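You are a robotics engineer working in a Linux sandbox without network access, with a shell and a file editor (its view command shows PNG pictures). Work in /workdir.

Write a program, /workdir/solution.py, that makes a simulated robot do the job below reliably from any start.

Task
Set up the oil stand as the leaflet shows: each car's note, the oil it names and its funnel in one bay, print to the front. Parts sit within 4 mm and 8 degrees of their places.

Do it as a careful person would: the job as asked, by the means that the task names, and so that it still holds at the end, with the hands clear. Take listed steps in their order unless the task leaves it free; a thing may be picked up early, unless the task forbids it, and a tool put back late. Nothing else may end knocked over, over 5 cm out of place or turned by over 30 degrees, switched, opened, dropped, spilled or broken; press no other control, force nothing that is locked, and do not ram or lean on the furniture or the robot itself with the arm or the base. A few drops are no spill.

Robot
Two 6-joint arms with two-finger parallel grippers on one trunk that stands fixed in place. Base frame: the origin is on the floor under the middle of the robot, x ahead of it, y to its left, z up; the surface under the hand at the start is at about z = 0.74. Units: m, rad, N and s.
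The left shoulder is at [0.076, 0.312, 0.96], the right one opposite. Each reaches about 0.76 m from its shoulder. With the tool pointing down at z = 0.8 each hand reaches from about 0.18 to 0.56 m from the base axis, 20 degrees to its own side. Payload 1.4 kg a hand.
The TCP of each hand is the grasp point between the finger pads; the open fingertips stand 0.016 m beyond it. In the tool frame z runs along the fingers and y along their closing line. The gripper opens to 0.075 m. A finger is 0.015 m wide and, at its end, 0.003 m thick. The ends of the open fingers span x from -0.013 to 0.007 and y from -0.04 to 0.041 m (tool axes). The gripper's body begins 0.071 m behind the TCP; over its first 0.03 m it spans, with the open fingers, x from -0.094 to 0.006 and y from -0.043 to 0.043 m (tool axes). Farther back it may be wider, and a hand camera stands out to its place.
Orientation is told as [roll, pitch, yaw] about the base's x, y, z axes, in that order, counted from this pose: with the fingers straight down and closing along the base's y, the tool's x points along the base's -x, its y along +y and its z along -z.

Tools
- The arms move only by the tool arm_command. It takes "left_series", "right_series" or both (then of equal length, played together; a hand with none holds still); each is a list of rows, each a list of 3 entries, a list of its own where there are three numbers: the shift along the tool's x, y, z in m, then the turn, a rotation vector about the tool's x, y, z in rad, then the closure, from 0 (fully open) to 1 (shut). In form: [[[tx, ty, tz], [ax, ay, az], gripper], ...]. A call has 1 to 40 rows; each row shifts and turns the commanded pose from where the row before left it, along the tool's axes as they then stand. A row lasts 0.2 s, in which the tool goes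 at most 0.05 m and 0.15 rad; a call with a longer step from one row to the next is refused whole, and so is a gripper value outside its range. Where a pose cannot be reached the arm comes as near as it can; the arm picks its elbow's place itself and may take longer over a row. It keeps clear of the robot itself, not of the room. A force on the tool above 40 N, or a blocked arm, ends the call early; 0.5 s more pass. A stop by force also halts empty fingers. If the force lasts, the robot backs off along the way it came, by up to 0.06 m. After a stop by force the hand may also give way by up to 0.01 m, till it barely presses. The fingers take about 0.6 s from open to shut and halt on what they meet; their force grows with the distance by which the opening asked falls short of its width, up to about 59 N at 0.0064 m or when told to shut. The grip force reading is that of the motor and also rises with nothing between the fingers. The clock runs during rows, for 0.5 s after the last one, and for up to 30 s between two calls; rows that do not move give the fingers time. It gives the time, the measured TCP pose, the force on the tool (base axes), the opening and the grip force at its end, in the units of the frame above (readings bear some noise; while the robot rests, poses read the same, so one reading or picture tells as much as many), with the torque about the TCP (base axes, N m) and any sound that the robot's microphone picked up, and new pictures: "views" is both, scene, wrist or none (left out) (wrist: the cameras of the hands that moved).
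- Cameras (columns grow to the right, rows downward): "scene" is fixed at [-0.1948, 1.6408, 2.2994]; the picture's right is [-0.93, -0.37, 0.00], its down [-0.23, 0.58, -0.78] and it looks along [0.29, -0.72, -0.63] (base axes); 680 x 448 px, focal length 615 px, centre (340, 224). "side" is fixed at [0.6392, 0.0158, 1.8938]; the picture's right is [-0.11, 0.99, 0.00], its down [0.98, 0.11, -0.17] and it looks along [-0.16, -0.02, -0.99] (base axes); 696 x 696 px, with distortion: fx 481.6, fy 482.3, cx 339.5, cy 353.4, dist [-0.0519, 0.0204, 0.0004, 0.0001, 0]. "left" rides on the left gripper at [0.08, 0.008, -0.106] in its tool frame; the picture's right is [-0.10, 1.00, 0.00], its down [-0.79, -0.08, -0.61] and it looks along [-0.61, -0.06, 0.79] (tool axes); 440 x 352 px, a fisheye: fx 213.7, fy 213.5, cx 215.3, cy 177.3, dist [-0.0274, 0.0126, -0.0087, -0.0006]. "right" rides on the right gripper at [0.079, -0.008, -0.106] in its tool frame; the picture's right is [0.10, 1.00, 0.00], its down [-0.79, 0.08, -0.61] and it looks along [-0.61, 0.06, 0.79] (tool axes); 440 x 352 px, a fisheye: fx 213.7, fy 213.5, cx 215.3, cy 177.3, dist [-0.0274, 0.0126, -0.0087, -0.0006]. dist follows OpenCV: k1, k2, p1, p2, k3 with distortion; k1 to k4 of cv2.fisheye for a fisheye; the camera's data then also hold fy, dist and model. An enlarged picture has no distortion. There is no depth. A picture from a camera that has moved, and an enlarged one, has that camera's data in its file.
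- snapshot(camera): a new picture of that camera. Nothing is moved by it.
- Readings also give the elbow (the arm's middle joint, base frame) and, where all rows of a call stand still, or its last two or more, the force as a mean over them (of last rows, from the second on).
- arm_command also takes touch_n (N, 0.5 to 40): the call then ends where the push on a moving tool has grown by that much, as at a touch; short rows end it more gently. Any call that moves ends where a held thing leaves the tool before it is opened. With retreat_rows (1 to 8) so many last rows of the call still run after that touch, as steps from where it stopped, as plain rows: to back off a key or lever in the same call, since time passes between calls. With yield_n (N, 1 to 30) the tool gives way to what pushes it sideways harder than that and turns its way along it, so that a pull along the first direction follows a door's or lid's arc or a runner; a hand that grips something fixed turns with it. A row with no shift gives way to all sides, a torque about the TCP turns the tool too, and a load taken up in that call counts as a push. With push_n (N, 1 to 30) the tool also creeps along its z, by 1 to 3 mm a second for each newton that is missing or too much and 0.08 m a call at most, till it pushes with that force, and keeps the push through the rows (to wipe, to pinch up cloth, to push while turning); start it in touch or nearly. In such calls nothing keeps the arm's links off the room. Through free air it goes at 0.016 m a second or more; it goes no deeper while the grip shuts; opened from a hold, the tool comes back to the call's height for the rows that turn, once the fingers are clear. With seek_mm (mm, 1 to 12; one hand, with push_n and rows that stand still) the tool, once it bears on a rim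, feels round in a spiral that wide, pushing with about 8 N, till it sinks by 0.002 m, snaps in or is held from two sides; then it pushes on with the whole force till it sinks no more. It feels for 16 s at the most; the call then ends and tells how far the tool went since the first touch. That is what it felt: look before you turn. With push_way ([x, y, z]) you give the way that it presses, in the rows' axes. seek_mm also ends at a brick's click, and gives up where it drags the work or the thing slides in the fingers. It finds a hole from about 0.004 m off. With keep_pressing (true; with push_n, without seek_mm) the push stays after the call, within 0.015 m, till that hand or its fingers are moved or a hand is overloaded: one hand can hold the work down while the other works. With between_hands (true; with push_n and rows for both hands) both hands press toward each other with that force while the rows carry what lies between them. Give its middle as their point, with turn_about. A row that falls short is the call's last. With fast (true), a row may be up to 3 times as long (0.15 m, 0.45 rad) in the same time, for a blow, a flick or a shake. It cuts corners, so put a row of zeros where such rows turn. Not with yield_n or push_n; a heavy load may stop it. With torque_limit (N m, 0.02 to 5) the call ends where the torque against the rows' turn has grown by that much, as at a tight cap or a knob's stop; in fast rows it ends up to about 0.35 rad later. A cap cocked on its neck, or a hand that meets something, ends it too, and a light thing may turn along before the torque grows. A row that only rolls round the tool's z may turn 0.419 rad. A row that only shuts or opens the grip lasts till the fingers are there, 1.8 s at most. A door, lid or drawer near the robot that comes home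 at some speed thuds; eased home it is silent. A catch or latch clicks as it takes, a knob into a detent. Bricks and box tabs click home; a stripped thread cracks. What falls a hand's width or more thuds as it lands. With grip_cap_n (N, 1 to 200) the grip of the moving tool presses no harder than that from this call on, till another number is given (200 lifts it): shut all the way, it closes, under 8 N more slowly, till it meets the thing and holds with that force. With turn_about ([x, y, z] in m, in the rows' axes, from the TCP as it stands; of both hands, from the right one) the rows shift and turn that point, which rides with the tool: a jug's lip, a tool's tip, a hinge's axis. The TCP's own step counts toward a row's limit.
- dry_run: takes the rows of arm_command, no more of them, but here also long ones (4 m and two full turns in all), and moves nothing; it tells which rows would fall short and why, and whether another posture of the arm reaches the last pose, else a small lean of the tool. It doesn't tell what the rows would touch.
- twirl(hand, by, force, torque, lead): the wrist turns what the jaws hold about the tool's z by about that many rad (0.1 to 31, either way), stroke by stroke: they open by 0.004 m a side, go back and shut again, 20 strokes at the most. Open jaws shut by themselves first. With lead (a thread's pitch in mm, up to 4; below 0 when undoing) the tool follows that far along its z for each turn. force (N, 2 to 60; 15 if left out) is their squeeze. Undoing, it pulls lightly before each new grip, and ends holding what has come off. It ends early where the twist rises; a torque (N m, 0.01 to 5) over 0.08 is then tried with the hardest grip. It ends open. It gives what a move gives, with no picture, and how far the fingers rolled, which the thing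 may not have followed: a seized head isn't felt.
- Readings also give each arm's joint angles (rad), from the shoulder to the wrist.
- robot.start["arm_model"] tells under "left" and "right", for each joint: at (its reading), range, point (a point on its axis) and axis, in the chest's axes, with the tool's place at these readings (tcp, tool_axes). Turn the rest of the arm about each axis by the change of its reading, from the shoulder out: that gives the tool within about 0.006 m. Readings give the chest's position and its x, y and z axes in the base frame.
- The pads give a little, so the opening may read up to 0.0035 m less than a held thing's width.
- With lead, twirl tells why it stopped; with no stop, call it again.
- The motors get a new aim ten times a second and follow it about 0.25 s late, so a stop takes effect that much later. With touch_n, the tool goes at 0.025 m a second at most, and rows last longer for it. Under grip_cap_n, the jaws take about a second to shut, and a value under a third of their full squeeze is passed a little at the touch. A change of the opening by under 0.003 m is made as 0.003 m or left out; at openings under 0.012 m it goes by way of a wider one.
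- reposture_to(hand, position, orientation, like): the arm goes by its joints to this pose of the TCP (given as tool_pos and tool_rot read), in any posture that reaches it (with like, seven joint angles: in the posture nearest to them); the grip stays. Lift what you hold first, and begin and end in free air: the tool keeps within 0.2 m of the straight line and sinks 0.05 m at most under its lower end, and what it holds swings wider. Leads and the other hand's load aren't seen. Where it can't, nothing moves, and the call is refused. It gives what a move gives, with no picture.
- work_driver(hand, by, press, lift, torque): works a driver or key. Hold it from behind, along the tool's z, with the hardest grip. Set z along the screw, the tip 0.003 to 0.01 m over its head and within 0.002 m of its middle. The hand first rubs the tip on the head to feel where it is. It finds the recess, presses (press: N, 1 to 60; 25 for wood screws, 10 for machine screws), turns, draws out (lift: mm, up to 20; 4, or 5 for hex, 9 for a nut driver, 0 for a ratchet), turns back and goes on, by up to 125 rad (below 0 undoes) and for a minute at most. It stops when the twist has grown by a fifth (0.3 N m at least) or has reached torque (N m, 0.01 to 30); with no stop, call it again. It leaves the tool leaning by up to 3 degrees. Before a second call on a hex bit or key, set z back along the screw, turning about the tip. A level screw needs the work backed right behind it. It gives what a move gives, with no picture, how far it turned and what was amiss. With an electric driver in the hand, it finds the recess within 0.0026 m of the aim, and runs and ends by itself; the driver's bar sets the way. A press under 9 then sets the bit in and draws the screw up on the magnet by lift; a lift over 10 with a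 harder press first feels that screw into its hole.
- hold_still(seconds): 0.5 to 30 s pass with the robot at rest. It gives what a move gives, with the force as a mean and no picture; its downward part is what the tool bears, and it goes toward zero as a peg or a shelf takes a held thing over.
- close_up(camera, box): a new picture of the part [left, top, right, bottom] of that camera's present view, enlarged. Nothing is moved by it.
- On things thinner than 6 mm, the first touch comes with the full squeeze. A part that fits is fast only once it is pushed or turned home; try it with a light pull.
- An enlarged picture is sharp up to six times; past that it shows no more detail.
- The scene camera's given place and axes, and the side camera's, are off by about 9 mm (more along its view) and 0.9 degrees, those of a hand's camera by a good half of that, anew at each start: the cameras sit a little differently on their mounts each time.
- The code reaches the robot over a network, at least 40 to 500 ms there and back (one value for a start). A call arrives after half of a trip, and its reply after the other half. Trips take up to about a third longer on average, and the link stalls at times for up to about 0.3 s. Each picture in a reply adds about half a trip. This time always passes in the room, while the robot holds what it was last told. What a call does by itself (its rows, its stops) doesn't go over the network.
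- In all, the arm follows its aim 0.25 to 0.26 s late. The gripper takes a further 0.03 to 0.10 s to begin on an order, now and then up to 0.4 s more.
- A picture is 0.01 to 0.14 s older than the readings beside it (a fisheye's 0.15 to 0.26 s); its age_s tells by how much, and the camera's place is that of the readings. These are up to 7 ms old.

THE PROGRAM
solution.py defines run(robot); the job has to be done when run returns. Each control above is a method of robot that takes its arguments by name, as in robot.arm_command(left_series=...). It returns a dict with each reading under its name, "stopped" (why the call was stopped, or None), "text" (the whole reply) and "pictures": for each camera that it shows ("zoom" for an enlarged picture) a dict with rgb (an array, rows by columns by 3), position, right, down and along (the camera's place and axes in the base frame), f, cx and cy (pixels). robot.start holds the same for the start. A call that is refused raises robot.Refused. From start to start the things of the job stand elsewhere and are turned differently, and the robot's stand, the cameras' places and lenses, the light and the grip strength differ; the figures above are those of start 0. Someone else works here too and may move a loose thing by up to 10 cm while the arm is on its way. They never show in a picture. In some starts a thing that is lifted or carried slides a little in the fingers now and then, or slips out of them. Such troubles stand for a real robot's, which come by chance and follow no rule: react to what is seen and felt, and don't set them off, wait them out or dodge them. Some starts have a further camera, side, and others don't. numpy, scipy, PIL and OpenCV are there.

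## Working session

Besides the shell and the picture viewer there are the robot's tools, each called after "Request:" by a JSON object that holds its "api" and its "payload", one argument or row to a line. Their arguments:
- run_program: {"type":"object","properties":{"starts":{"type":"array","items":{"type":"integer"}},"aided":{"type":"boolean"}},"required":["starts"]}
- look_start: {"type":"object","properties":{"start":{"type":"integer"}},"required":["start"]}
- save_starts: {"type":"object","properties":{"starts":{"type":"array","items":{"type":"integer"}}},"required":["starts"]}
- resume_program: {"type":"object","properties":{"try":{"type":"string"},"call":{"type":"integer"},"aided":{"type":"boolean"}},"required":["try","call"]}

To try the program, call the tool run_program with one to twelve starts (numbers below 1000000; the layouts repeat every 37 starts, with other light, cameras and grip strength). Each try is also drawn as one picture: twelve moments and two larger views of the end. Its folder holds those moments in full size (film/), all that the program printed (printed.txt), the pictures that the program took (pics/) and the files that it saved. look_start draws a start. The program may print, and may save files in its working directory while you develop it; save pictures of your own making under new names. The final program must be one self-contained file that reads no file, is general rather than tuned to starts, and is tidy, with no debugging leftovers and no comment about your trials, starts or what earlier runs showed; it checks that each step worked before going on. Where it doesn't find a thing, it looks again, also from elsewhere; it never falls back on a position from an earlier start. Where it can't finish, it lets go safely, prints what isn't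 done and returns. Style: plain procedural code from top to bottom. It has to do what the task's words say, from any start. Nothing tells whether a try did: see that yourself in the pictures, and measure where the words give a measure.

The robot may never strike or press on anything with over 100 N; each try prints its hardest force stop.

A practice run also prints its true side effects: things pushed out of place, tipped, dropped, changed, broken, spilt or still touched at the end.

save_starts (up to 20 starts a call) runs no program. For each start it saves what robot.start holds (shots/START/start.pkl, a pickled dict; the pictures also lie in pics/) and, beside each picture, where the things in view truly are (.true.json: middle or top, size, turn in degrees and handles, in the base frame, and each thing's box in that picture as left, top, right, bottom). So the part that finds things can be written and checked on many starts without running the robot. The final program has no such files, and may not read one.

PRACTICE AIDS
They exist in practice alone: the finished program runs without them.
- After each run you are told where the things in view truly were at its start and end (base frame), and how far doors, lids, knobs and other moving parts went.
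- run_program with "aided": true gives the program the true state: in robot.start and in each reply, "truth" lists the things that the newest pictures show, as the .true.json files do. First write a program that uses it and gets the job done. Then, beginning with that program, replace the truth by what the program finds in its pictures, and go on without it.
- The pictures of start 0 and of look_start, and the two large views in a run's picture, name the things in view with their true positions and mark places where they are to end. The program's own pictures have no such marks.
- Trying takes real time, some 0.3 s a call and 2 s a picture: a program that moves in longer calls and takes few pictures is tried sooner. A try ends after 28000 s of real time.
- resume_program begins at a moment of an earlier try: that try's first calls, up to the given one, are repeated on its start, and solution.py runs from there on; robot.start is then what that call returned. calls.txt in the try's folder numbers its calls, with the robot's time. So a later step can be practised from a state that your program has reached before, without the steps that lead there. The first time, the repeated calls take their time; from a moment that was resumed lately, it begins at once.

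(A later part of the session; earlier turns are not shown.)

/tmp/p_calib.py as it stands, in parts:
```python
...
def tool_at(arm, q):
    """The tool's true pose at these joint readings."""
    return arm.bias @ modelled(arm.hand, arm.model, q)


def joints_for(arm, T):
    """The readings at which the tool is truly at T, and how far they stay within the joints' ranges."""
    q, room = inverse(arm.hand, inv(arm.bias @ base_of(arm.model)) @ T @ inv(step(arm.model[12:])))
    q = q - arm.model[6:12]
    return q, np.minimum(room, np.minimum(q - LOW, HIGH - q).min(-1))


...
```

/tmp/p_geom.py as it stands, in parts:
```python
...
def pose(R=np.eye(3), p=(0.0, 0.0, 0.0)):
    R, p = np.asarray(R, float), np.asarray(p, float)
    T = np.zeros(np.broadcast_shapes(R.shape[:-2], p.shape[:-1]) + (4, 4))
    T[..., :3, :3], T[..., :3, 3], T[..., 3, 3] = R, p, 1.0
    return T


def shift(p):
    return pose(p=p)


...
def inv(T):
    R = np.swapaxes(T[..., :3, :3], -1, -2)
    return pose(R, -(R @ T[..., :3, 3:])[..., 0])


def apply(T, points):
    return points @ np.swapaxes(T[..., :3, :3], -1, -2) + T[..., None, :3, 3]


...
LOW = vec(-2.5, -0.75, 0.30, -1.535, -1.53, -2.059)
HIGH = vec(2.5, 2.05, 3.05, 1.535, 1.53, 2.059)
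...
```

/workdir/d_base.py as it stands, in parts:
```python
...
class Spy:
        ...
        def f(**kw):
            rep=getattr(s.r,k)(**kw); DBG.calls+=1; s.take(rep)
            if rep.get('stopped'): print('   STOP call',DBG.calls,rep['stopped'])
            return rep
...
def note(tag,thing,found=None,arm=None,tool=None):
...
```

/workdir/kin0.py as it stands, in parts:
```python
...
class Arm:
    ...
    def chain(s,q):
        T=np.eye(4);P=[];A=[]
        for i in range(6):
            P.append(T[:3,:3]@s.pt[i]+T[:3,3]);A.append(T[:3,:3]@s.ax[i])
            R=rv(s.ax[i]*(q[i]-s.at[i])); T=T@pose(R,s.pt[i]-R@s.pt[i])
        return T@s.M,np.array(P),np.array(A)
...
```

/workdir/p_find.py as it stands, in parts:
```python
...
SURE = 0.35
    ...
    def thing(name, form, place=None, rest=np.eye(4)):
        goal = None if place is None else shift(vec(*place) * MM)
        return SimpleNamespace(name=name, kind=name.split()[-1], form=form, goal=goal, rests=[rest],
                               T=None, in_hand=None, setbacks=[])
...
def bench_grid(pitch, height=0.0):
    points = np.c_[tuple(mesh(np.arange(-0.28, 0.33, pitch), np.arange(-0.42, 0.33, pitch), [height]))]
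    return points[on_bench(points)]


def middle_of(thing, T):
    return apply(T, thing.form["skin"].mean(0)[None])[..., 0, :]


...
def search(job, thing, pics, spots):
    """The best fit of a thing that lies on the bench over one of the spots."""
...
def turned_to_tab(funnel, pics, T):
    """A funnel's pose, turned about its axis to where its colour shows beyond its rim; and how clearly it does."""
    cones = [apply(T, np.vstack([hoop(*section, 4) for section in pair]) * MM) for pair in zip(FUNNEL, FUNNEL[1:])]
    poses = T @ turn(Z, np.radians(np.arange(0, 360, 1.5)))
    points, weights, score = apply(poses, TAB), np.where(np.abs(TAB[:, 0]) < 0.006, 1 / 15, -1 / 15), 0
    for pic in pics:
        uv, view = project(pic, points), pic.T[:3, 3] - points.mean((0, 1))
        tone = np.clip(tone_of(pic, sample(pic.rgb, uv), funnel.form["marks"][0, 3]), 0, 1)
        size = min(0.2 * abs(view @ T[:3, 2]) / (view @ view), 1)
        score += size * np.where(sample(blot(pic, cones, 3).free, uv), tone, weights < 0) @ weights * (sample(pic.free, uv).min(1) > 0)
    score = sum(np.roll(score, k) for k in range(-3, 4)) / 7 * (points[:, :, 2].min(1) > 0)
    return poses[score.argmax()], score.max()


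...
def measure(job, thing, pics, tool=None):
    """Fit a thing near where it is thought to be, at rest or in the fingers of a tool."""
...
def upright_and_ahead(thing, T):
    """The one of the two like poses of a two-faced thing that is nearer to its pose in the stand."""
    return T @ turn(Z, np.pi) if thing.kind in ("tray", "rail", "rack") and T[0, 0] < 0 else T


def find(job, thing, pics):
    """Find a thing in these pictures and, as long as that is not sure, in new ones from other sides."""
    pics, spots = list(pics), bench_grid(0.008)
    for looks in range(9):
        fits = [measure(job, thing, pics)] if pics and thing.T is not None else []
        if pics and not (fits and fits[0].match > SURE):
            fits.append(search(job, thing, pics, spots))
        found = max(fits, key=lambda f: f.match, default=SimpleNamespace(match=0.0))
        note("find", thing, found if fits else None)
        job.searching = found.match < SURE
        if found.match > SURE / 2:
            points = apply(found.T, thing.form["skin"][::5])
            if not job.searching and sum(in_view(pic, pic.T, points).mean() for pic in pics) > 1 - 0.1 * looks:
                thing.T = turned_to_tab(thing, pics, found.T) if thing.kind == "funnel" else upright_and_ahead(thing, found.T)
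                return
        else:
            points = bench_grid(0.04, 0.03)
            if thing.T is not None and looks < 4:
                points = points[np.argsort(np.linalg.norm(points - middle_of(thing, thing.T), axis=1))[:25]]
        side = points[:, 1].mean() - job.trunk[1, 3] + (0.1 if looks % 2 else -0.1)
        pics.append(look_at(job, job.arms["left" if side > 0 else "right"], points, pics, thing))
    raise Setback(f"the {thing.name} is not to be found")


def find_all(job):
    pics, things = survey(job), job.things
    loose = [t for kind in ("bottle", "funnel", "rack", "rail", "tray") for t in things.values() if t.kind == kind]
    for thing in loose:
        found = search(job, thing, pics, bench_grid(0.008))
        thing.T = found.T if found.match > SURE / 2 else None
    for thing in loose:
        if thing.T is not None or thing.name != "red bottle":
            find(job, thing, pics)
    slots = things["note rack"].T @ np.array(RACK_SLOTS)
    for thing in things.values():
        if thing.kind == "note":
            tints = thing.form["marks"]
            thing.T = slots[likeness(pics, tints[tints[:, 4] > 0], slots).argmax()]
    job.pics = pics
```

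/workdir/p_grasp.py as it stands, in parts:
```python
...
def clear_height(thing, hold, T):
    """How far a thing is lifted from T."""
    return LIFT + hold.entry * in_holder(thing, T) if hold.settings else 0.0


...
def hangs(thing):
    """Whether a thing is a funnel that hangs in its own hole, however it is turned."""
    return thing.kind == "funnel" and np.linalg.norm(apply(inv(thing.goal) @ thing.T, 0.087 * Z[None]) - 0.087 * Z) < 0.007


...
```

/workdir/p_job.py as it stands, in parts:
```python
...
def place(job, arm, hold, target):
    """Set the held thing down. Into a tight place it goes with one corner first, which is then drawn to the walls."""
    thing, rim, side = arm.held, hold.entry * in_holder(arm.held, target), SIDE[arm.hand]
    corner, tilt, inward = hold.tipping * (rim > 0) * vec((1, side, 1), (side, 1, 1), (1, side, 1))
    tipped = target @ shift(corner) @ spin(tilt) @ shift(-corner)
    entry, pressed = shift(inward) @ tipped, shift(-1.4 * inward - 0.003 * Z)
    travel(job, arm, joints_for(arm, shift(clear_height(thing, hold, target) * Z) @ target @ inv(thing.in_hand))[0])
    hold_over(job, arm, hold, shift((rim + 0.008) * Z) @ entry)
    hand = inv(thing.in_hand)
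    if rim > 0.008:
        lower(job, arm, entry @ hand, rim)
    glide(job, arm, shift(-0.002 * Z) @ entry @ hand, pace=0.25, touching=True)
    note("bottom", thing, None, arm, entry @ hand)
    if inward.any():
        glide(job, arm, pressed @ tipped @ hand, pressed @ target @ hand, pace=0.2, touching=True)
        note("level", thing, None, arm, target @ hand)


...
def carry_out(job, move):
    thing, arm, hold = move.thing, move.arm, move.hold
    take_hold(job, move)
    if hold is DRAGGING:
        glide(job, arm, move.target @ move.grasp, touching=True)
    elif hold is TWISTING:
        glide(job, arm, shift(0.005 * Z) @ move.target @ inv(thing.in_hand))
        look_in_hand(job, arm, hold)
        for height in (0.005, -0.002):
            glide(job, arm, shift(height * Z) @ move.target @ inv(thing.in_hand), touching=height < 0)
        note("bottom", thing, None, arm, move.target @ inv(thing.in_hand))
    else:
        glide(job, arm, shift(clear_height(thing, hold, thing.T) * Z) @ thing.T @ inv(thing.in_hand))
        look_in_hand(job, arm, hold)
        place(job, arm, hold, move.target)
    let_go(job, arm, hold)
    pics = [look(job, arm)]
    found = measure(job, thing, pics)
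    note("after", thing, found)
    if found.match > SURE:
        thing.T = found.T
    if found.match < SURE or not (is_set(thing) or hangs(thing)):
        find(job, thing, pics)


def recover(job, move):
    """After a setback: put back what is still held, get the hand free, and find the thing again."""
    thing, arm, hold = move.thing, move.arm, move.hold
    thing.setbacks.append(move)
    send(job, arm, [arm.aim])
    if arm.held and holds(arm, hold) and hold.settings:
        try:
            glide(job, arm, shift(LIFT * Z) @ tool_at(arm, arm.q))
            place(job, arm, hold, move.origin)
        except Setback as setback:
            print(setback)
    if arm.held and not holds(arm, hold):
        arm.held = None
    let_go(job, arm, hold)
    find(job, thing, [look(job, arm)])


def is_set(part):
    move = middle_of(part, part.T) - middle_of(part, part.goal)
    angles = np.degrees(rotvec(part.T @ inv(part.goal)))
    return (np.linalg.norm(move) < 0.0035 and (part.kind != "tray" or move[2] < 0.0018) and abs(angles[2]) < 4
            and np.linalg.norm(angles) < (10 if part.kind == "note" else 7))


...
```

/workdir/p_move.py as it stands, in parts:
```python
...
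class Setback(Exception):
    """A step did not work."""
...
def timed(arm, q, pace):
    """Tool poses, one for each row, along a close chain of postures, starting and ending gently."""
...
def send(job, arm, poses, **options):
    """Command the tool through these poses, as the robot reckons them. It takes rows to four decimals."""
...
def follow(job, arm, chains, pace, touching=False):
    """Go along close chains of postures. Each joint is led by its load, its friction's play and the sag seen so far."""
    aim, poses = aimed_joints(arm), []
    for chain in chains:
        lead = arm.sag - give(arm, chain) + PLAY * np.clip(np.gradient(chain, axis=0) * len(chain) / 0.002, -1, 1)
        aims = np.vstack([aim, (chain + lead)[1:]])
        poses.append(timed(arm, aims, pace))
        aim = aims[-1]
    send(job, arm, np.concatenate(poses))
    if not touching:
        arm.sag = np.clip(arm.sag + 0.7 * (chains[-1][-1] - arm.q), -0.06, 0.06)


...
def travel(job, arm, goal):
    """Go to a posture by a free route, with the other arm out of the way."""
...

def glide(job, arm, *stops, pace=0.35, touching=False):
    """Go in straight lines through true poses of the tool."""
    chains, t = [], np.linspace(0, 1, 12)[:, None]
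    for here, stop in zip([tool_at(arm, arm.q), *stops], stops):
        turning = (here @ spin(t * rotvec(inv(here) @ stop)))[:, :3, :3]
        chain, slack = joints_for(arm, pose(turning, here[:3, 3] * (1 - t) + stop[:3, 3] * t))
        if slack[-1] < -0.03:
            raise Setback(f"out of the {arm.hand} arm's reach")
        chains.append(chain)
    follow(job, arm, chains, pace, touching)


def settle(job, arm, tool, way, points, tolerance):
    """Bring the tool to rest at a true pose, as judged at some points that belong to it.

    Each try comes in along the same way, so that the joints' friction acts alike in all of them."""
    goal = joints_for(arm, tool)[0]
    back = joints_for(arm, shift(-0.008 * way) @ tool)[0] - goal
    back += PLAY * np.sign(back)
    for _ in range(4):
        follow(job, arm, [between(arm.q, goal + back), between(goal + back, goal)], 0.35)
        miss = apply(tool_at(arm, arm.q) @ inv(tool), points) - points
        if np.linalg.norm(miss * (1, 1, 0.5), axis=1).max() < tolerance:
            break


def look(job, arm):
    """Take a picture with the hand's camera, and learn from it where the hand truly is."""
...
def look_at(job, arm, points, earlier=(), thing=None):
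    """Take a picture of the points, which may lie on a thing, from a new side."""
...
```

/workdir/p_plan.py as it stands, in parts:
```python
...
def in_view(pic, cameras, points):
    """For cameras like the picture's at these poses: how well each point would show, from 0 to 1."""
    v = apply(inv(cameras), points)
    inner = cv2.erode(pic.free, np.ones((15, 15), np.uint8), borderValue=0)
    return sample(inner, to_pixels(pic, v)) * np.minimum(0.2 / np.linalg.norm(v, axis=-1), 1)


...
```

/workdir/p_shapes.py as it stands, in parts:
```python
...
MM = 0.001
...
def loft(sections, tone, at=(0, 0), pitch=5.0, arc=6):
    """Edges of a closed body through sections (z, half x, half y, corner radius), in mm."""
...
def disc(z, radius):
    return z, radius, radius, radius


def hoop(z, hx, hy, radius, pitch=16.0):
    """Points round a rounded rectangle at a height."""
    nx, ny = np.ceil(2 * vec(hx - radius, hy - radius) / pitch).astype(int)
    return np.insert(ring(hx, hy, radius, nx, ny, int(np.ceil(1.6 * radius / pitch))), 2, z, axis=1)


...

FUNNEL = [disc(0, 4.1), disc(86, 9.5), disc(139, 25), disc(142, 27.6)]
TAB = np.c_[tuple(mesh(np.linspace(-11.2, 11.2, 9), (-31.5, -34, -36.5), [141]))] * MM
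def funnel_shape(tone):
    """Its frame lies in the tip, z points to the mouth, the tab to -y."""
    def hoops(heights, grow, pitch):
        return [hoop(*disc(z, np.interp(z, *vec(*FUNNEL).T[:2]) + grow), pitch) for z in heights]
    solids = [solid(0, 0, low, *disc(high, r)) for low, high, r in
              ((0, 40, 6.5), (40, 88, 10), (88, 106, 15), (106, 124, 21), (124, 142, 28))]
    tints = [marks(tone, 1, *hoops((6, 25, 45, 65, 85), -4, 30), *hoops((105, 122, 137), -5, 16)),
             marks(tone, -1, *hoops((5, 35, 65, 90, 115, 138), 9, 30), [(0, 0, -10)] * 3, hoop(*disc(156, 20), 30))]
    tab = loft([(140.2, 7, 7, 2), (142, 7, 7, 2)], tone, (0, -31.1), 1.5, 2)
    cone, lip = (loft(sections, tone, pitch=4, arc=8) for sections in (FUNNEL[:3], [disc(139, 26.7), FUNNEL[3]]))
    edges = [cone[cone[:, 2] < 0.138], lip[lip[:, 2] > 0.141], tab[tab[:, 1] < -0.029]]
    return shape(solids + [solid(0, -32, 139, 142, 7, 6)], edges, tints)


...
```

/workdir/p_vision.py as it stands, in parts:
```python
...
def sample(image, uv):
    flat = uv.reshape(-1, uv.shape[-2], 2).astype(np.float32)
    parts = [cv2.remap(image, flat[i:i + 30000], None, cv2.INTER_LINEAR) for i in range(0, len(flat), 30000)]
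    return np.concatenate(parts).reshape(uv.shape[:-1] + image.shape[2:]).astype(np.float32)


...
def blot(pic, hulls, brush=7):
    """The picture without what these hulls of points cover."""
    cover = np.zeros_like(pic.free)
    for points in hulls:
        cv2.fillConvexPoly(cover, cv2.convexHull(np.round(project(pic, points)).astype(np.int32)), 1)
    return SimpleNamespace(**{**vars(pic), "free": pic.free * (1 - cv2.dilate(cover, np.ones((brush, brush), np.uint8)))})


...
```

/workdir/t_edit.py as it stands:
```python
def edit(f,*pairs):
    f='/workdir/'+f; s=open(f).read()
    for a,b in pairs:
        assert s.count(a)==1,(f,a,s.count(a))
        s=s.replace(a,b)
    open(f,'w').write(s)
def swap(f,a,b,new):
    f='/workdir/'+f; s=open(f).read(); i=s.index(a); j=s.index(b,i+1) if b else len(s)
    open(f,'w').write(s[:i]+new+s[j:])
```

```bash
cd /workdir && python - <<'EOF'
from t_edit import *
edit('p_find.py',('''        score += size * np.where(sample(blot(pic, cones, 3).free, uv), tone, weights < 0) @ weights * (sample(pic.free, uv).min(1) > 0)''',
'''        tone = np.where(sample(blot(pic, cones, 3).free, uv), tone, weights < 0)
        score += size * np.maximum(tone @ weights, 0) * sample(pic.free, uv).min(1)'''))
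edit('p_shapes.py',('''    cone, lip = (loft(sections, tone, pitch=4, arc=8) for sections in (FUNNEL[:3], [disc(139, 26.7), FUNNEL[3]]))
''','''    cone = loft([disc(z, r + (0.55 if tone == "orange" else 0)) for z, r, _, _ in FUNNEL[:3]], tone, pitch=4, arc=8)
    lip = loft([disc(139, 26.7), FUNNEL[3]], tone, pitch=4, arc=8)
'''))
EOF
./mk t4.py | sed 's/  */ /g' | grep -v " b \| g "
```

```text
110 pre o 0.49 0.88 [ 2.3 -3.1 0.8] tilt 81 81 tab 0 0.39
115 in o 0.34 0.88 [ 2.1 -2.6 -1.8] tilt 80 81 tab 6 0.39
118 in o 0.66 0.84 [2.1 3.5 1.7] tilt 1 1 yaw 1 tab 6 0.39
122 in o 0.62 0.81 [1.9 2.3 1.2] tilt 2 1 yaw 1 tab 6 0.38
138 pre o 0.85 0.91 [ 0.3 -1.7 -1.7] tilt 2 2 yaw 0 tab -2 0.50
153 pre o 0.86 0.86 [ 1.9 -1.1 -0.7] tilt 3 2 yaw 1 tab 0 0.42
169 pre o 0.86 0.86 [ 1.6 -1.2 -0.6] tilt 4 4 yaw 0 tab -2 0.44
89 pre o 0.42 0.82 [-2.1 -1. 0.7] tilt 81 81 tab 2 0.32
97 in o 0.26 0.86 [-2.8 -2.5 -3.7] tilt 80 81 tab 8 0.27
100 in o 0.64 0.87 [1.9 2.9 3.8] tilt 2 1 yaw 1 tab 6 0.23
102 in o 0.64 0.86 [2.5 2.6 2.9] tilt 1 1 yaw 2 tab 6 0.22
115 pre o 0.91 0.91 [ 1.3 -1.4 -1.4] tilt 1 1 yaw 0 tab 0 0.55
89 pre o 0.28 0.82 [-1.8 -1.3 0.7] tilt 81 81 tab 2 0.19
94 in o 0.36 0.90 [-1.4 -3.9 -3.2] tilt 79 81 tab 6 0.35
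97 in o 0.68 0.88 [3. 3.2 3.2] tilt 1 1 yaw 0 tab 6 0.31
102 in o 0.67 0.86 [2.9 2.8 3.3] tilt 2 1 yaw 1 tab 5 0.37
111 aft o 0.74 0.82 [-1.8 -0.3 2.1] tilt 1 3 yaw -0 tab 0 0.25
118 pre o 0.77 0.77 [0.7 0. 1.2] tilt 3 3 yaw 2 tab 0 0.00
123 in o 0.64 0.64 [-0. 0.5 -0.2] tilt 0 1 yaw 0 tab 0 0.00
134 pre o 0.80 0.80 [0.4 0.2 0.5] tilt 2 2 yaw -0 tab 5 0.17
011_start0/s | 0.54 0.60 roll -15 0.35 | 0.65 0.65 roll -15 0.13 | 0.57 0.69 roll 21 0.30
012_start1/s | 0.45 0.62 roll -22 0.12 | 0.65 0.65 roll -18 0.14 | 0.58 0.70 roll 9 0.09
012_start16/ | 0.52 0.65 roll -20 0.30 | 0.67 0.67 roll -20 0.08 | 0.61 0.72 roll -34 0.04
012_start17/ | 0.38 0.60 roll -18 0.09 | 0.67 0.67 roll -25 0.09 | 0.61 0.73 roll -76 0.09
012_start24/ | 0.56 0.67 roll -21 0.26 | 0.66 0.66 roll -22 0.04 | 0.60 0.69 roll -42 0.06
012_start27/ | 0.53 0.61 roll -17 0.21 | 0.66 0.66 roll -17 0.02 | 0.56 0.68 roll 29 0.03
012_start3/s | 0.55 0.64 roll -17 0.08 | 0.66 0.66 roll -15 0.02 | 0.58 0.68 roll 15 0.20
012_start40/ | 0.55 0.63 roll -17 0.20 | 0.65 0.65 roll -20 0.03 | 0.56 0.69 roll -24 0.04
```

```bash
cd /workdir && python - <<'EOF'
from t_edit import *
edit('p_find.py',('''        tone = np.where(sample(blot(pic, cones, 3).free, uv), tone, weights < 0)
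        score += size * np.maximum(tone @ weights, 0) * sample(pic.free, uv).min(1)''','''        score += size * (tone * sample(blot(pic, cones, 1).free, uv)) @ weights'''),('-1 / 15), 0','-1 / 20), 0'))
edit('p_shapes.py',('''    cone = loft([disc(z, r + (0.55 if tone == "orange" else 0)) for z, r, _, _ in FUNNEL[:3]], tone, pitch=4, arc=8)
    lip = loft([disc(139, 26.7), FUNNEL[3]], tone, pitch=4, arc=8)
''','''    cone, lip = (loft(sections, tone, pitch=4, arc=8) for sections in (FUNNEL[:3], [disc(139, 26.7), FUNNEL[3]]))
'''),('disc(0, 4.1), disc(86, 9.5), disc(139, 25),','disc(0, 4.25), disc(86, 9.65), disc(139, 25.15),'))
EOF
sed -i "s/if tag in('in hand','after','pre-grasp'): print(pic.n,tag\[:3\],name\[0\],'%.2f %.2f'%(f.match,f.met),(c-tc).round(1),.*/print(pic.n,name[0],'%.0f\/%.2f;'%(mmdeg(inv(f.T)@U)[5],sc),end=' ')/" t4.py; ./mk t4.py | sed 's/  */ /g'
```

```text
110 o -2/0.42; 115 o -2/0.74; 118 o 0/0.74; 122 o 0/0.74; 132 o 0/0.40; 134 o -2/0.25; 138 o -2/0.53; 146 o -15/0.36; 149 o 13/0.10; 153 o 0/0.55; 162 o 0/0.51; 165 o 147/0.27; 169 o 0/0.52; 89 o 1/0.34; 97 o 0/0.58; 100 o 0/0.58; 102 o 0/0.59; 109 o -2/0.37; 112 o 0/0.35; 115 o 0/0.56; 89 o 2/0.34; 94 o 0/0.58; 97 o 0/0.57; 102 o 0/0.58; 111 o 0/0.36; 114 o 81/0.09; 118 o 0/0.00; 123 o 132/0.01; 128 o -165/0.00; 131 o -4/0.08; 134 o 2/0.32; 139 o 3/0.29; 141 o 21/0.05; 145 b -13/0.00; 150 b 0/0.00; 153 b 168/0.00; 158 b 158/0.01; 167 b 87/0.06; 171 b 0/0.47; 176 b 3/0.48; 182 b 0/0.57; 186 g 0/0.38; 191 g -6/0.79; 194 g 0/0.66; 196 g 2/0.68; 011_start0/s | 0.53 0.59 roll -15 1.15 | 0.65 0.65 roll -13 0.37 | 0.58 0.69 roll 18 0.73
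012_start1/s | 0.45 0.63 roll -17 0.96 | 0.65 0.65 roll -15 0.52 | 0.60 0.71 roll 12 0.71
012_start16/ | 0.52 0.65 roll -17 0.89 | 0.67 0.67 roll -17 0.46 | 0.62 0.73 roll 22 0.43
012_start17/ | 0.37 0.59 roll -17 0.76 | 0.66 0.66 roll -15 0.34 | 0.62 0.73 roll 29 0.50
012_start24/ | 0.56 0.67 roll -18 0.89 | 0.65 0.65 roll -13 0.29 | 0.62 0.70 roll 28 0.52
012_start27/ | 0.53 0.61 roll -17 0.73 | 0.66 0.66 roll -13 0.45 | 0.57 0.68 roll 24 0.57
012_start3/s | 0.56 0.65 roll -12 0.50 | 0.66 0.66 roll -13 0.33 | 0.59 0.69 roll 14 0.66
012_start40/ | 0.56 0.63 roll -15 0.73 | 0.65 0.65 roll -13 0.39 | 0.58 0.70 roll 22 0.76
```

```bash
cd /workdir && python - <<'EOF'
from t_edit import *
swap('p_find.py','def find(job','def find_all','''def find(job, thing, pics):
    """Find a thing in these pictures and, as long as that is not sure, in new ones from other sides."""
    pics, spots = list(pics), bench_grid(0.008)
    for looks in range(9):
        fits = [measure(job, thing, pics)] if thing.T is not None else []
        if not (fits and fits[0].match > SURE):
            fits.append(search(job, thing, pics, spots))
        found = max(fits, key=lambda f: f.match)
        note("find", thing, found)
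        job.searching = found.match < SURE
        if found.match > SURE / 2:
            points = apply(found.T, thing.form["skin"][::5])
            expected = thing.T is not None and np.linalg.norm(middle_of(thing, found.T) - middle_of(thing, thing.T)) < 0.004
            sure = not job.searching and (expected or sum(in_view(pic, pic.T, points).mean() for pic in pics) > 1 - 0.1 * looks)
            if thing.kind == "funnel":
                T, clear = turned_to_tab(thing, pics, found.T)
                sure, points = sure and clear > 0.33 - 0.04 * looks, apply(found.T, hoop(*disc(142, 38)) * MM)
                found = measure(job, SimpleNamespace(**{**vars(thing), "T": T}), pics) if sure else found
            if sure:
                thing.T = upright_and_ahead(thing, found.T)
                return
        else:
            points = bench_grid(0.04, 0.03)
            if thing.T is not None and looks < 4:
                points = points[np.argsort(np.linalg.norm(points - middle_of(thing, thing.T), axis=1))[:25]]
        side = points[:, 1].mean() - job.trunk[1, 3] + (0.1 if looks % 2 else -0.1)
        pics.append(look_at(job, job.arms["left" if side > 0 else "right"], points, pics, thing))
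    raise Setback(f"the {thing.name} is not to be found")


''')
edit('p_move.py',
('''        aims = np.vstack([aim, (chain + lead)[1:]])
        poses.append(timed(arm, aims, pace))
        aim = aims[-1]
    send(job, arm, np.concatenate(poses))
    if not touching:
        arm.sag = np.clip(arm.sag + 0.7 * (chains[-1][-1] - arm.q), -0.06, 0.06)''',
'''        aims = np.vstack([aim, np.clip(chain + lead, LOW, HIGH)[1:]])
        poses.append(timed(arm, aims, pace))
        aim = aims[-1]
    send(job, arm, np.concatenate(poses))
    if not touching:
        arm.sag = np.clip(arm.sag + 0.7 * (chain[-1] - arm.q + aim - (chain + lead)[-1]), -0.06, 0.06)'''),
('''        chain, slack = joints_for(arm, pose(turning, here[:3, 3] * (1 - t) + stop[:3, 3] * t))
        if slack[-1] < -0.03:
            raise Setback(f"out of the {arm.hand} arm's reach")
        chains.append(chain)
''','''        chains.append(nearest_joints(arm, pose(turning, here[:3, 3] * (1 - t) + stop[:3, 3] * t)))
'''),
('''    goal = joints_for(arm, tool)[0]
    back = joints_for(arm, shift(-0.008 * way) @ tool)[0] - goal
''','''    goal = nearest_joints(arm, tool)
    back = nearest_joints(arm, shift(-0.008 * way) @ tool) - goal
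'''),
('''        miss = apply(tool_at(arm, arm.q) @ inv(tool), points) - points''','''        miss = apply(tool_at(arm, arm.q) @ inv(tool_at(arm, goal)), points) - points'''),
('''def glide(job''','''def nearest_joints(arm, T):
    """Readings for tool poses. Where a joint is at its end, the foot of the held thing is still kept in its place."""
    foot, aim = arm.held.in_hand if arm.held else np.eye(4), T
    for _ in range(4):
        q = np.clip(joints_for(arm, aim)[0], LOW + 0.015, HIGH - 0.015)
        aim = shift((T @ foot - tool_at(arm, q) @ foot)[..., :3, 3]) @ aim
    return q


def glide(job'''))
edit('p_job.py',
('''    pics = [look(job, arm)]
    found = measure(job, thing, pics)
    note("after", thing, found)
    if found.match > SURE:
        thing.T = found.T
    if found.match < SURE or not (is_set(thing) or hangs(thing)):
        find(job, thing, pics)
''','''    find(job, thing, [look(job, arm)])
'''),
('travel(job, arm, joints_for(arm, shift(clear_height(thing, hold, target) * Z) @ target @ inv(thing.in_hand))[0])','travel(job, arm, nearest_joints(arm, shift(clear_height(thing, hold, target) * Z) @ target @ inv(thing.in_hand)))'))
EOF
./res 024_start17 182
```

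```text
(no output)
```

Request:
{"api": "resume_program", "payload": {
  "try": "024_start17",
  "call": 182,
  "aided": true
}}

```text
start 17: the program ran to its end; ended at 1308 s after 247 calls; force stops 0; side effects: none; picture: runs/025_start17/film.png
truly, at the start (base frame, m): drip tray middle [0.313, 0.047, 0.749], turned -87.0 degrees; funnel rail middle [0.24, 0.057, 0.746], turned -89.0 degrees; orange oil note middle [0.41, 0.265, 0.768], turned -90.0 degrees; small grey oil bottle middle [0.32, 0.25, 0.813], turned 128.0 degrees; small orange funnel middle [0.445, -0.182, 0.76], turned 33.0 degrees; blue oil note middle [0.368, 0.265, 0.768], turned -90.0 degrees; small blue oil bottle middle [0.584, 0.224, 0.813], turned -74.0 degrees; small blue funnel middle [0.53, -0.182, 0.76], turned 33.0 degrees; green oil note middle [0.452, 0.265, 0.768], turned -90.0 degrees; small green oil bottle middle [0.635, -0.309, 0.813], turned 5.0 degrees; small green funnel middle [0.35, -0.182, 0.76], turned 147.0 degrees; measuring glass middle [0.285, -0.396, 0.782], turned -90.0 degrees; measuring glass middle [0.22, -0.396, 0.782], turned -90.0 degrees; green flow cup middle [0.359, -0.396, 0.771], turned -90.0 degrees; measuring glass middle [0.285, -0.328, 0.782], turned -90.0 degrees; dial thermometer middle [0.287, -0.609, 0.791], turned -90.0 degrees
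truly, at the end (base frame, m): drip tray middle [0.487, 0.051, 0.759], turned -90.0 degrees; funnel rail middle [0.485, 0.05, 0.854], turned -90.0 degrees; orange oil note middle [0.373, 0.129, 0.774], turned -90.0 degrees; small grey oil bottle middle [0.425, 0.128, 0.823], turned -94.0 degrees; small orange funnel middle [0.484, 0.123, 0.844], turned -99.0 degrees; blue oil note middle [0.368, 0.265, 0.768], turned -90.0 degrees; small blue oil bottle middle [0.425, 0.049, 0.823], turned -90.0 degrees; small blue funnel middle [0.479, 0.05, 0.845], turned 171.0 degrees; green oil note middle [0.452, 0.265, 0.768], turned -90.0 degrees; small green oil bottle middle [0.426, -0.029, 0.823], turned -88.0 degrees; small green funnel middle [0.485, -0.033, 0.845], turned -92.0 degrees; measuring glass middle [0.285, -0.328, 0.782], turned -90.0 degrees; measuring glass middle [0.22, -0.328, 0.782], turned -90.0 degrees; orange flow cup middle [0.359, -0.328, 0.771], turned -90.0 degrees; measuring glass middle [0.285, -0.396, 0.782], turned -90.0 degrees; measuring glass middle [0.22, -0.396, 0.782], turned -90.0 degrees
truly, parts that move: spray bottle trigger turns from 0 (shut) to 20 (open) degrees: -0 at the start, -0 to -0 on the way, -0 at the end
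ck (most recent call last):
  File "solution.py", line 1539, in set_part
    carry_out(job, move)
    ~~~~~~~~~^^^^^^^^^^^
  File "solution.py", line 1503, in carry_out
    find(job, thing, [look(job, arm)])
    ~~~~^^^^^^^^^^^^^^^^^^^^^^^^^^^^^^
  File "solution.py", line 1149, in find
    raise Setback(f"the {thing.name} is not to be found")
<run_path>.Setback: the orange note is not to be found

During handling of the above exception, another exception occurred:

Traceback (most recent call last):
  File "solution.py", line 1627, in run
    if t.goal is not None: set_part(job,t)
                           ~~~~~~~~^^^^^^^
  File "solution.py", line 1542, in set_part
    recover(job, move)
    ~~~~~~~^^^^^^^^^^^
  File "solution.py", line 1520, in recover
    find(job, thing, [look(job, arm)])
    ~~~~^^^^^^^^^^^^^^^^^^^^^^^^^^^^^^
  File "solution.py", line 1149, in find
    raise Setback(f"the {thing.name} is not to be found")
<run_path>.Setback: the orange note is not to be found
=========================================================================================================================================================================================================================================================================================================================================================================================================================================================================================================================================================================================================================================================================================================================================================================================================================================================================================================================================================================================================================================================================================================================================================================================================================================================================================================================================================================================================================================================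===================================================================================================
```

```bash
cd /workdir; ./pr 025_start17 | head -95
```

```text
PLAN call 182 green funnel set cost 1.6 right yaw -110 lean -70 y 11 to [49.5 -78 33 0 0 30.]
186 569 pre-grasp green funnel m 0.70/0.74/120 at [-87.3 -234.2 20.6] r [20.5 106.6 -126.7] true [-85.5 -232 20.] yaw 147 tilt 81
190 579 gripped green funnel miss [-1.4 0.7 -0.9] [-0.1 -0 0.] w 52.0 F [1.2 0.5 -0.3] g 12
192 582 in hand green funnel m 0.52/0.70/38 at [-84.9 -233.6 42.] r [18.7 108 -128.6] d [-0.7 -1 1.2 -2.4 -0 1.2] stand 0.00 true [-84.5 -232 43.] yaw 146 tilt 81
195 598 in hand green funnel m 0.45/0.76/39 at [53.6 -82 213.6] r [1.1 -0.2 29.3] d [-0.2 -0.2 -0.8 -0.2 1.1 0.7] stand 0.00 true [55.5 -83 213.] yaw -63 tilt 1
199 608 hover green funnel miss [0.2 -0.2 2.9] [0.3 -0.6 -0.1] w 52.0 F [2.1 -1 -0.2] g 12
200 610 in hand green funnel m 0.42/0.71/39 at [52 -81.2 202.6] r [0.3 -0.3 30.] d [0.2 0 -0.1 0.1 0.1 0.2] stand 0.00 true [55.5 -83 203.] yaw -62 tilt 2
202 615 hover green funnel miss [0 0.6 -0.5] [-0 -0.2 0.2] w 52.0 F [1.6 -0.5 0.] g 12
203 617 down 0 green funnel miss [0.8 -0.3 82.5] [-0.1 -0 0.1] w 52.0 F [-0.1 0.5 0.4] g 12
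204 620 bottom green funnel miss [-1.8 0.5 0.1] [-0.2 0.6 -0.] w 51.9 F [-2.3 -1.2 1.4] g 12
208 627 find green funnel m 0.57/0.62/75 at [51.2 -82.4 104.4] r [-1.8 0.7 27.7] true [52.5 -83 105.] yaw -62 tilt 2
PLAN call 208 green funnel twist cost 0.2 left yaw -70 lean 30 y -4 to [49.5 -78 33 0 0 0.]
212 643 pre-grasp green funnel m 0.89/0.89/102 at [52.7 -83.5 105.] r [-2.1 -0.9 28.6] true [52.5 -83 105.] yaw -62 tilt 2
215 650 gripped green funnel miss [0.2 -0 -1.3] [0 0.2 0.1] w 53.0 F [2.1 -1.3 0.7] g 9
217 656 in hand green funnel m 0.75/0.92/35 at [48.3 -81.8 109.] r [0.7 0.8 0.1] d [-1 -0.2 -1.7 0.4 0.7 -0.] stand 0.56 true [48.5 -82 108.] yaw -91 tilt 1
219 659 bottom green funnel miss [0.4 0.7 1.5] [-0.2 -0.3 0.2] w 53.0 F [0.9 -1.3 1.2] g 9
223 665 find green funnel m 0.84/0.92/59 at [48.9 -82.2 104.8] r [-0.2 0.1 -0.6] true [49.5 -83 105.] yaw -91 tilt 1
PLAN call 223 grey bottle set cost 0.9 left yaw -130 lean -16 y 2 to [-10.5 78 10.4 0 0 0.]
226 678 pre-grasp grey bottle m 0.43/0.43/83 at [-114.8 200.2 73.1] r [-0 0 -141.2] true [-115.5 200 73.] yaw 128 tilt 0
229 684 gripped grey bottle miss [0.5 -0.2 -1.6] [-0.2 0.2 0.3] w 29.4 F [-0.7 1 0.6] g 42
231 687 in hand grey bottle m 0.42/0.42/65 at [-114 200.2 96.] r [0.3 0.5 -141.] d [0.7 -0.2 -0.3 0.1 -0.4 0.2] stand 0.88 true [-114.5 200 95.] yaw 128 tilt 0
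234 705 in hand grey bottle m 0.32/0.54/65 at [-10.7 76.7 125.6] r [0.1 -0.1 0.7] d [0.1 0.2 -0.3 0.2 0.4 -0.2] stand 0.64 true [-10.5 77 125.] yaw -91 tilt 0
237 712 hover grey bottle miss [-0.2 0.4 0.1] [-0.4 -0.2 -0.1] w 29.3 F [0.3 -1 -1.7] g 40
238 713 in hand grey bottle m 0.28/0.50/65 at [-10.9 78.2 109.2] r [-0.2 0.2 -0.3] d [-0 0.3 0.1 0.3 -0.2 0.3] stand 0.62 true [-10.5 78 108.] yaw -95 tilt 1
239 716 hover grey bottle miss [0.5 0.7 -0.2] [-0.1 -0.1 -0.] w 29.3 F [-0.1 0.6 -1.1] g 41
240 718 down 0 grey bottle miss [-0.7 0.3 12.5] [-0.1 0 0.1] w 29.3 F [-0.1 -0.6 -1.6] g 40
241 719 bottom grey bottle miss [0.4 0.8 1.] [0.2 0.2 0.2] w 29.3 F [0 -1 0.1] g 41
245 725 find grey bottle m 0.17/0.42/70 at [-12.3 78.3 88.4] r [-0.3 1.1 -2.8] true [-10.5 78 83.] yaw -94 tilt 0
247 733 find grey bottle m 0.20/0.47/220 at [-11 78.5 83.7] r [0.6 -0.7 -0.9] true [-10.5 78 83.] yaw -94 tilt 0
249 738 find grey bottle m 0.35/0.46/364 at [-10.7 78 83.2] r [0.1 -0.4 -3.] true [-10.5 78 83.] yaw -94 tilt 0
251 746 find grey bottle m 0.39/0.48/519 at [-10.5 77.9 83.1] r [0 -0.5 -3.6] true [-10.5 78 83.] yaw -94 tilt 0
PLAN call 251 blue bottle set cost 0.4 left yaw -30 lean 24 y -2 to [-10.5 0 10.4 0 0 0.]
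254 755 pre-grasp blue bottle m 0.39/0.61/178 at [149 174.6 72.9] r [-0 -0 15.6] true [148.5 174 73.] yaw -74 tilt 0
258 764 gripped blue bottle miss [0.7 -0.6 -1.] [-0.1 -0.2 -0.2] w 29.1 F [-2.1 0.3 -0.5] g 40
260 767 in hand blue bottle m 0.56/0.63/152 at [147.7 176.2 91.9] r [-0.3 0 15.7] d [0.8 -0 -1.5 0.3 -0.4 -0.] stand 0.00 true [147.5 175 91.] yaw -73 tilt 1
263 788 in hand blue bottle m 0.44/0.59/151 at [-12.2 0.3 126.] r [-0 -1.1 -0.5] d [1.7 -0.5 -0.2 -0.3 -0.8 0.2] stand 0.79 true [-10.5 -0 126.] yaw -89 tilt 0
267 798 hover blue bottle miss [-0.9 -0.4 2.1] [-0.1 0 -0.1] w 29.1 F [-2 0.6 -0.3] g 41
268 799 in hand blue bottle m 0.48/0.58/150 at [-12.3 -1 113.2] r [-0.3 -0.2 -0.1] d [0.6 -0 -1.5 -0.1 -0.3 -0.] stand 0.79 true [-10.5 -2 112.] yaw -89 tilt 1
272 808 hover blue bottle miss [-2.3 1.3 1.8] [0.1 0.2 0.] w 29.1 F [-3.4 0.3 6.9] g 41
273 810 down 0 blue bottle miss [-5.7 0.5 24.2] [-0.1 0.9 -0.2] w 29.1 F [-6.5 0.9 11.6] g 41
276 823 down 4 blue bottle miss [-5.9 -1.9 23.7] [-1.1 0.3 -0.4] w 29.1 F [-6.5 0.8 8.5] g 41
279 839 down 6 blue bottle miss [-5.6 -3.4 23.5] [-1.5 0.3 -0.7] w 29.1 F [-7.1 1.5 8.7] g 41
282 857 down 8 blue bottle miss [-5.6 -7 23.1] [-2 0.2 -0.9] w 29.0 F [-7.1 0.4 10.] g 41
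SETBACK the blue bottle does not go into its place
286 875 in hand blue bottle m 0.54/0.65/150 at [153 178.1 89.6] r [-0.3 -0.8 15.8] d [0 0.2 -0.1 0.2 -0.1 -0.1] stand 0.00 true [153.5 176 88.] yaw -73 tilt 1
288 880 hover blue bottle miss [-0.2 -0.2 -0.6] [0.3 0.1 0.3] w 29.1 F [2.4 -0.2 -2.4] g 40
289 881 in hand blue bottle m 0.55/0.66/151 at [148.8 174.7 79.6] r [0.3 0.4 16.] d [-0.5 0.1 0.4 0 0.3 -0.1] stand 0.00 true [149.5 175 77.] yaw -73 tilt 2
293 890 hover blue bottle miss [0.4 -0.4 2.5] [-0.2 -0.3 -0.1] w 29.1 F [4.2 0.3 -1.7] g 40
294 892 bottom blue bottle miss [0.1 0.1 1.9] [-0.3 -0.4 0.2] w 29.1 F [-2.4 0.3 -1.3] g 41
298 898 find blue bottle m 0.46/0.64/176 at [148.3 175 74.8] r [-0.3 -0.4 16.4] true [149.5 174 73.] yaw -73 tilt 0
PLAN call 298 blue bottle set cost 0.4 left yaw -60 lean 32 y -4 to [-10.5 0 10.4 0 0 0.]
301 905 pre-grasp blue bottle m 0.58/0.58/181 at [148.1 175.7 74.7] r [-0.3 -0.4 20.2] true [149.5 174 73.] yaw -73 tilt 0
305 913 gripped blue bottle miss [-0.6 0.6 0.5] [0.2 0 0.] w 29.3 F [-1.2 0.8 1.5] g 42
307 916 in hand blue bottle m 0.46/0.53/154 at [147.5 175.4 93.] r [-0.7 0.3 19.8] d [-1 0.5 0.7 0.8 -0 -0.2] stand 0.78 true [148.5 174 91.] yaw -73 tilt 1
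310 932 in hand blue bottle m 0.47/0.49/135 at [-8.2 0.1 125.] r [0.9 0.7 -1.7] d [-2.2 0.1 2 0.9 1.2 1.5] stand 0.72 true [-8.5 -0 124.] yaw -93 tilt 1
313 939 hover blue bottle miss [-0 -0.3 1.3] [0 -0 -0.2] w 29.1 F [-0.4 0 -2.5] g 40
314 940 in hand blue bottle m 0.52/0.52/130 at [-9.6 0 110.1] r [1.1 0.1 -1.1] d [-1.4 -0.4 1.3 0.2 1 1.] stand 0.74 true [-10.5 1 110.] yaw -91 tilt 0
315 943 hover blue bottle miss [-0.3 -0.1 -0.5] [-0 0 0.1] w 29.1 F [-0.9 0 -3.2] g 41
316 945 down 0 blue bottle miss [0.5 -0.3 10.1] [-0 -0 0.] w 29.1 F [0.7 -0.3 -1.5] g 41
317 946 bottom blue bottle miss [0.4 -0.1 -0.2] [-0 -0.1 0.] w 29.1 F [-0.8 0 -1.] g 41
321 952 find blue bottle m 0.50/0.50/124 at [-10.4 0.1 83.6] r [-0.8 -0.8 -0.5] true [-10.5 -1 83.] yaw -90 tilt 0
PLAN call 321 green bottle set cost 1.7 right yaw -40 lean 48 y -4 to [-10.5 -78 10.4 0 0 0.]
325 969 pre-grasp green bottle m 0.60/0.60/162 at [199.4 -360.4 72.9] r [0 0 93.8] true [199.5 -359 73.] yaw 5 tilt 0
328 976 gripped green bottle miss [0.4 -0.7 -1.8] [-0.4 0.3 -0.5] w 29.4 F [-1.3 0.3 0.4] g 42
330 979 in hand green bottle m 0.55/0.55/143 at [199.4 -360.7 89.5] r [-0.3 1.8 93.8] d [-2.5 0.7 1 0.1 1.3 -0.3] stand 0.50 true [198.5 -359 89.] yaw 5 tilt 0
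333 992 in hand green bottle m 0.45/0.48/132 at [-7.8 -72.8 124.1] r [0.8 0.9 0.8] d [-0.8 0.1 3 -0.6 0.9 -0.3] stand 0.00 true [-9.5 -73 125.] yaw -89 tilt 1
337 1002 hover green bottle miss [0.1 0 -0.6] [-0.1 0.1 -0.3] w 29.4 F [0.2 0.2 -1.9] g 42
338 1003 in hand green bottle m 0.41/0.50/143 at [-10.6 -78.9 108.7] r [0.1 0.5 -0.8] d [-0.6 -0.2 1.3 0.4 0.4 0.3] stand 0.88 true [-12.5 -77 109.] yaw -90 tilt 2
342 1012 hover green bottle miss [-0.4 0.1 -1.8] [0.1 -0.1 -0.1] w 29.4 F [0.5 -0.6 -2.4] g 42
343 1014 down 0 green bottle miss [1.4 -0.6 11.3] [-0 -0.1 -0.1] w 29.4 F [0.3 0.2 -2.7] g 42
344 1016 bottom green bottle miss [0.2 0.1 0.6] [-0.1 -0.1 -0.] w 29.4 F [0.8 2.3 1.] g 42
348 1022 find green bottle m 0.45/0.57/134 at [-10.4 -78.2 83.2] r [-1.6 -1.8 0.8] true [-9.5 -79 83.] yaw -88 tilt 0
PLAN call 348 orange note set cost 0.5 left yaw 90 lean -20 y 11 to [-60.5 78 10.4 0 -6.5 0.]
352 1036 pre-grasp orange note m 0.36/0.77/25 at [-27.1 215.8 26.2] r [-0.2 -0.3 0.2] true [-25.5 215 28.] yaw -90 tilt 0
355 1042 gripped orange note miss [1.3 -0.5 -1.] [-0.2 -0.1 0.1] w 1.4 F [0.1 -0.5 0.9] g 31
357 1045 in hand orange note m 0.68/0.79/27 at [-28.5 215.5 57.6] r [0.2 -1.8 -1.1] d [-0.2 0.7 1 1.2 -0.4 1.7] stand 0.85 true [-28.5 215 60.] yaw -90 tilt 1
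359 1051 in hand orange note m 0.04/0.31/26 at [-64.2 78.4 66.3] r [0.6 -6.2 -0.5] d [-0.3 -0.3 0.5 -0.2 -0.7 0.5] stand 0.74 true [-64.5 78 70.] yaw -89 tilt 5
363 1061 hover orange note miss [-0.5 0.2 -0.8] [-0.1 0.2 0.1] w 1.4 F [0.3 -0.1 0.4] g 30
364 1062 in hand orange note m 0.21/0.25/25 at [-68.8 80.6 54.4] r [-5.4 -4.6 -9.4] d [-1.7 0.5 0.5 -5.3 -3.6 7.5] stand 0.75 true [-64.5 78 60.] yaw -90 tilt 10
365 1065 hover orange note miss [-0.1 -0.1 0.5] [0 0.1 0.1] w 1.4 F [0.3 -0.7 -0.6] g 31
366 1067 down 0 orange note miss [0.5 0.1 6.6] [-0.2 0.1 -0.1] w 1.4 F [-1 0.6 3.6] g 30
367 1068 bottom orange note miss [0.7 -0.7 -1.8] [-0.2 -0.2 -0.2] w 1.4 F [-0.6 -0.6 0.3] g 30
368 1072 level orange note miss [1.3 2.2 0.3] [-1.3 -0.4 -0.6] w 1.4 F [-0.2 -0.8 -0.1] g 30
372 1078 find orange note m 0.24/0.34/80 at [-248.4 107.7 24.] r [-0 -0 -0.1] true [-62.5 79 34.] yaw -90 tilt 6
375 1091 find orange note m 0.23/0.66/35 at [304.8 244.4 24.] r [-0 -0 -155.4] true [-62.5 79 34.] yaw -90 tilt 6
377 1098 find orange note m 0.14/0.21/76 at [-36.1 73 42.8] r [-8.4 -1.2 15.5] true [-62.5 79 34.] yaw -90 tilt 6
379 1105 find orange note m 0.11/0.33/126 at [-58.2 76.9 38.6] r [0.4 -12.5 -0.7] true [-62.5 79 34.] yaw -90 tilt 6
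381 1113 find orange note m 0.12/0.34/169 at [-59.3 76.5 35.1] r [-7.7 -10.6 1.8] true [-62.5 79 34.] yaw -90 tilt 6
384 1129 find orange note m 0.13/0.35/194 at [-62.8 77 34.8] r [-7.1 -2.6 1.1] true [-62.5 79 34.] yaw -90 tilt 6
387 1143 find orange note m 0.09/0.33/234 at [-62.2 77.9 32.5] r [-2.9 -4.6 0.7] true [-62.5 79 34.] yaw -90 tilt 6
390 1156 find orange note m 0.11/0.35/293 at [-62.4 78 35.4] r [-3.5 -3.5 1.] true [-62.5 79 34.] yaw -90 tilt 6
394 1175 find orange note m 0.14/0.38/317 at [-62.3 78 35.2] r [-3.4 -3.1 1.2] true [-62.5 79 34.] yaw -90 tilt 6
SETBACK the orange note is not to be found
403 1201 find orange note m 0.09/0.80/21 at [232.4 237.6 24.] r [-0 0 128.9] true [-62.5 79 34.] yaw -90 tilt 6
406 1212 find orange note m 0.05/0.18/49 at [-47 85.4 42.2] r [-6.9 -6.2 13.6] true [-62.5 79 34.] yaw -90 tilt 6
```

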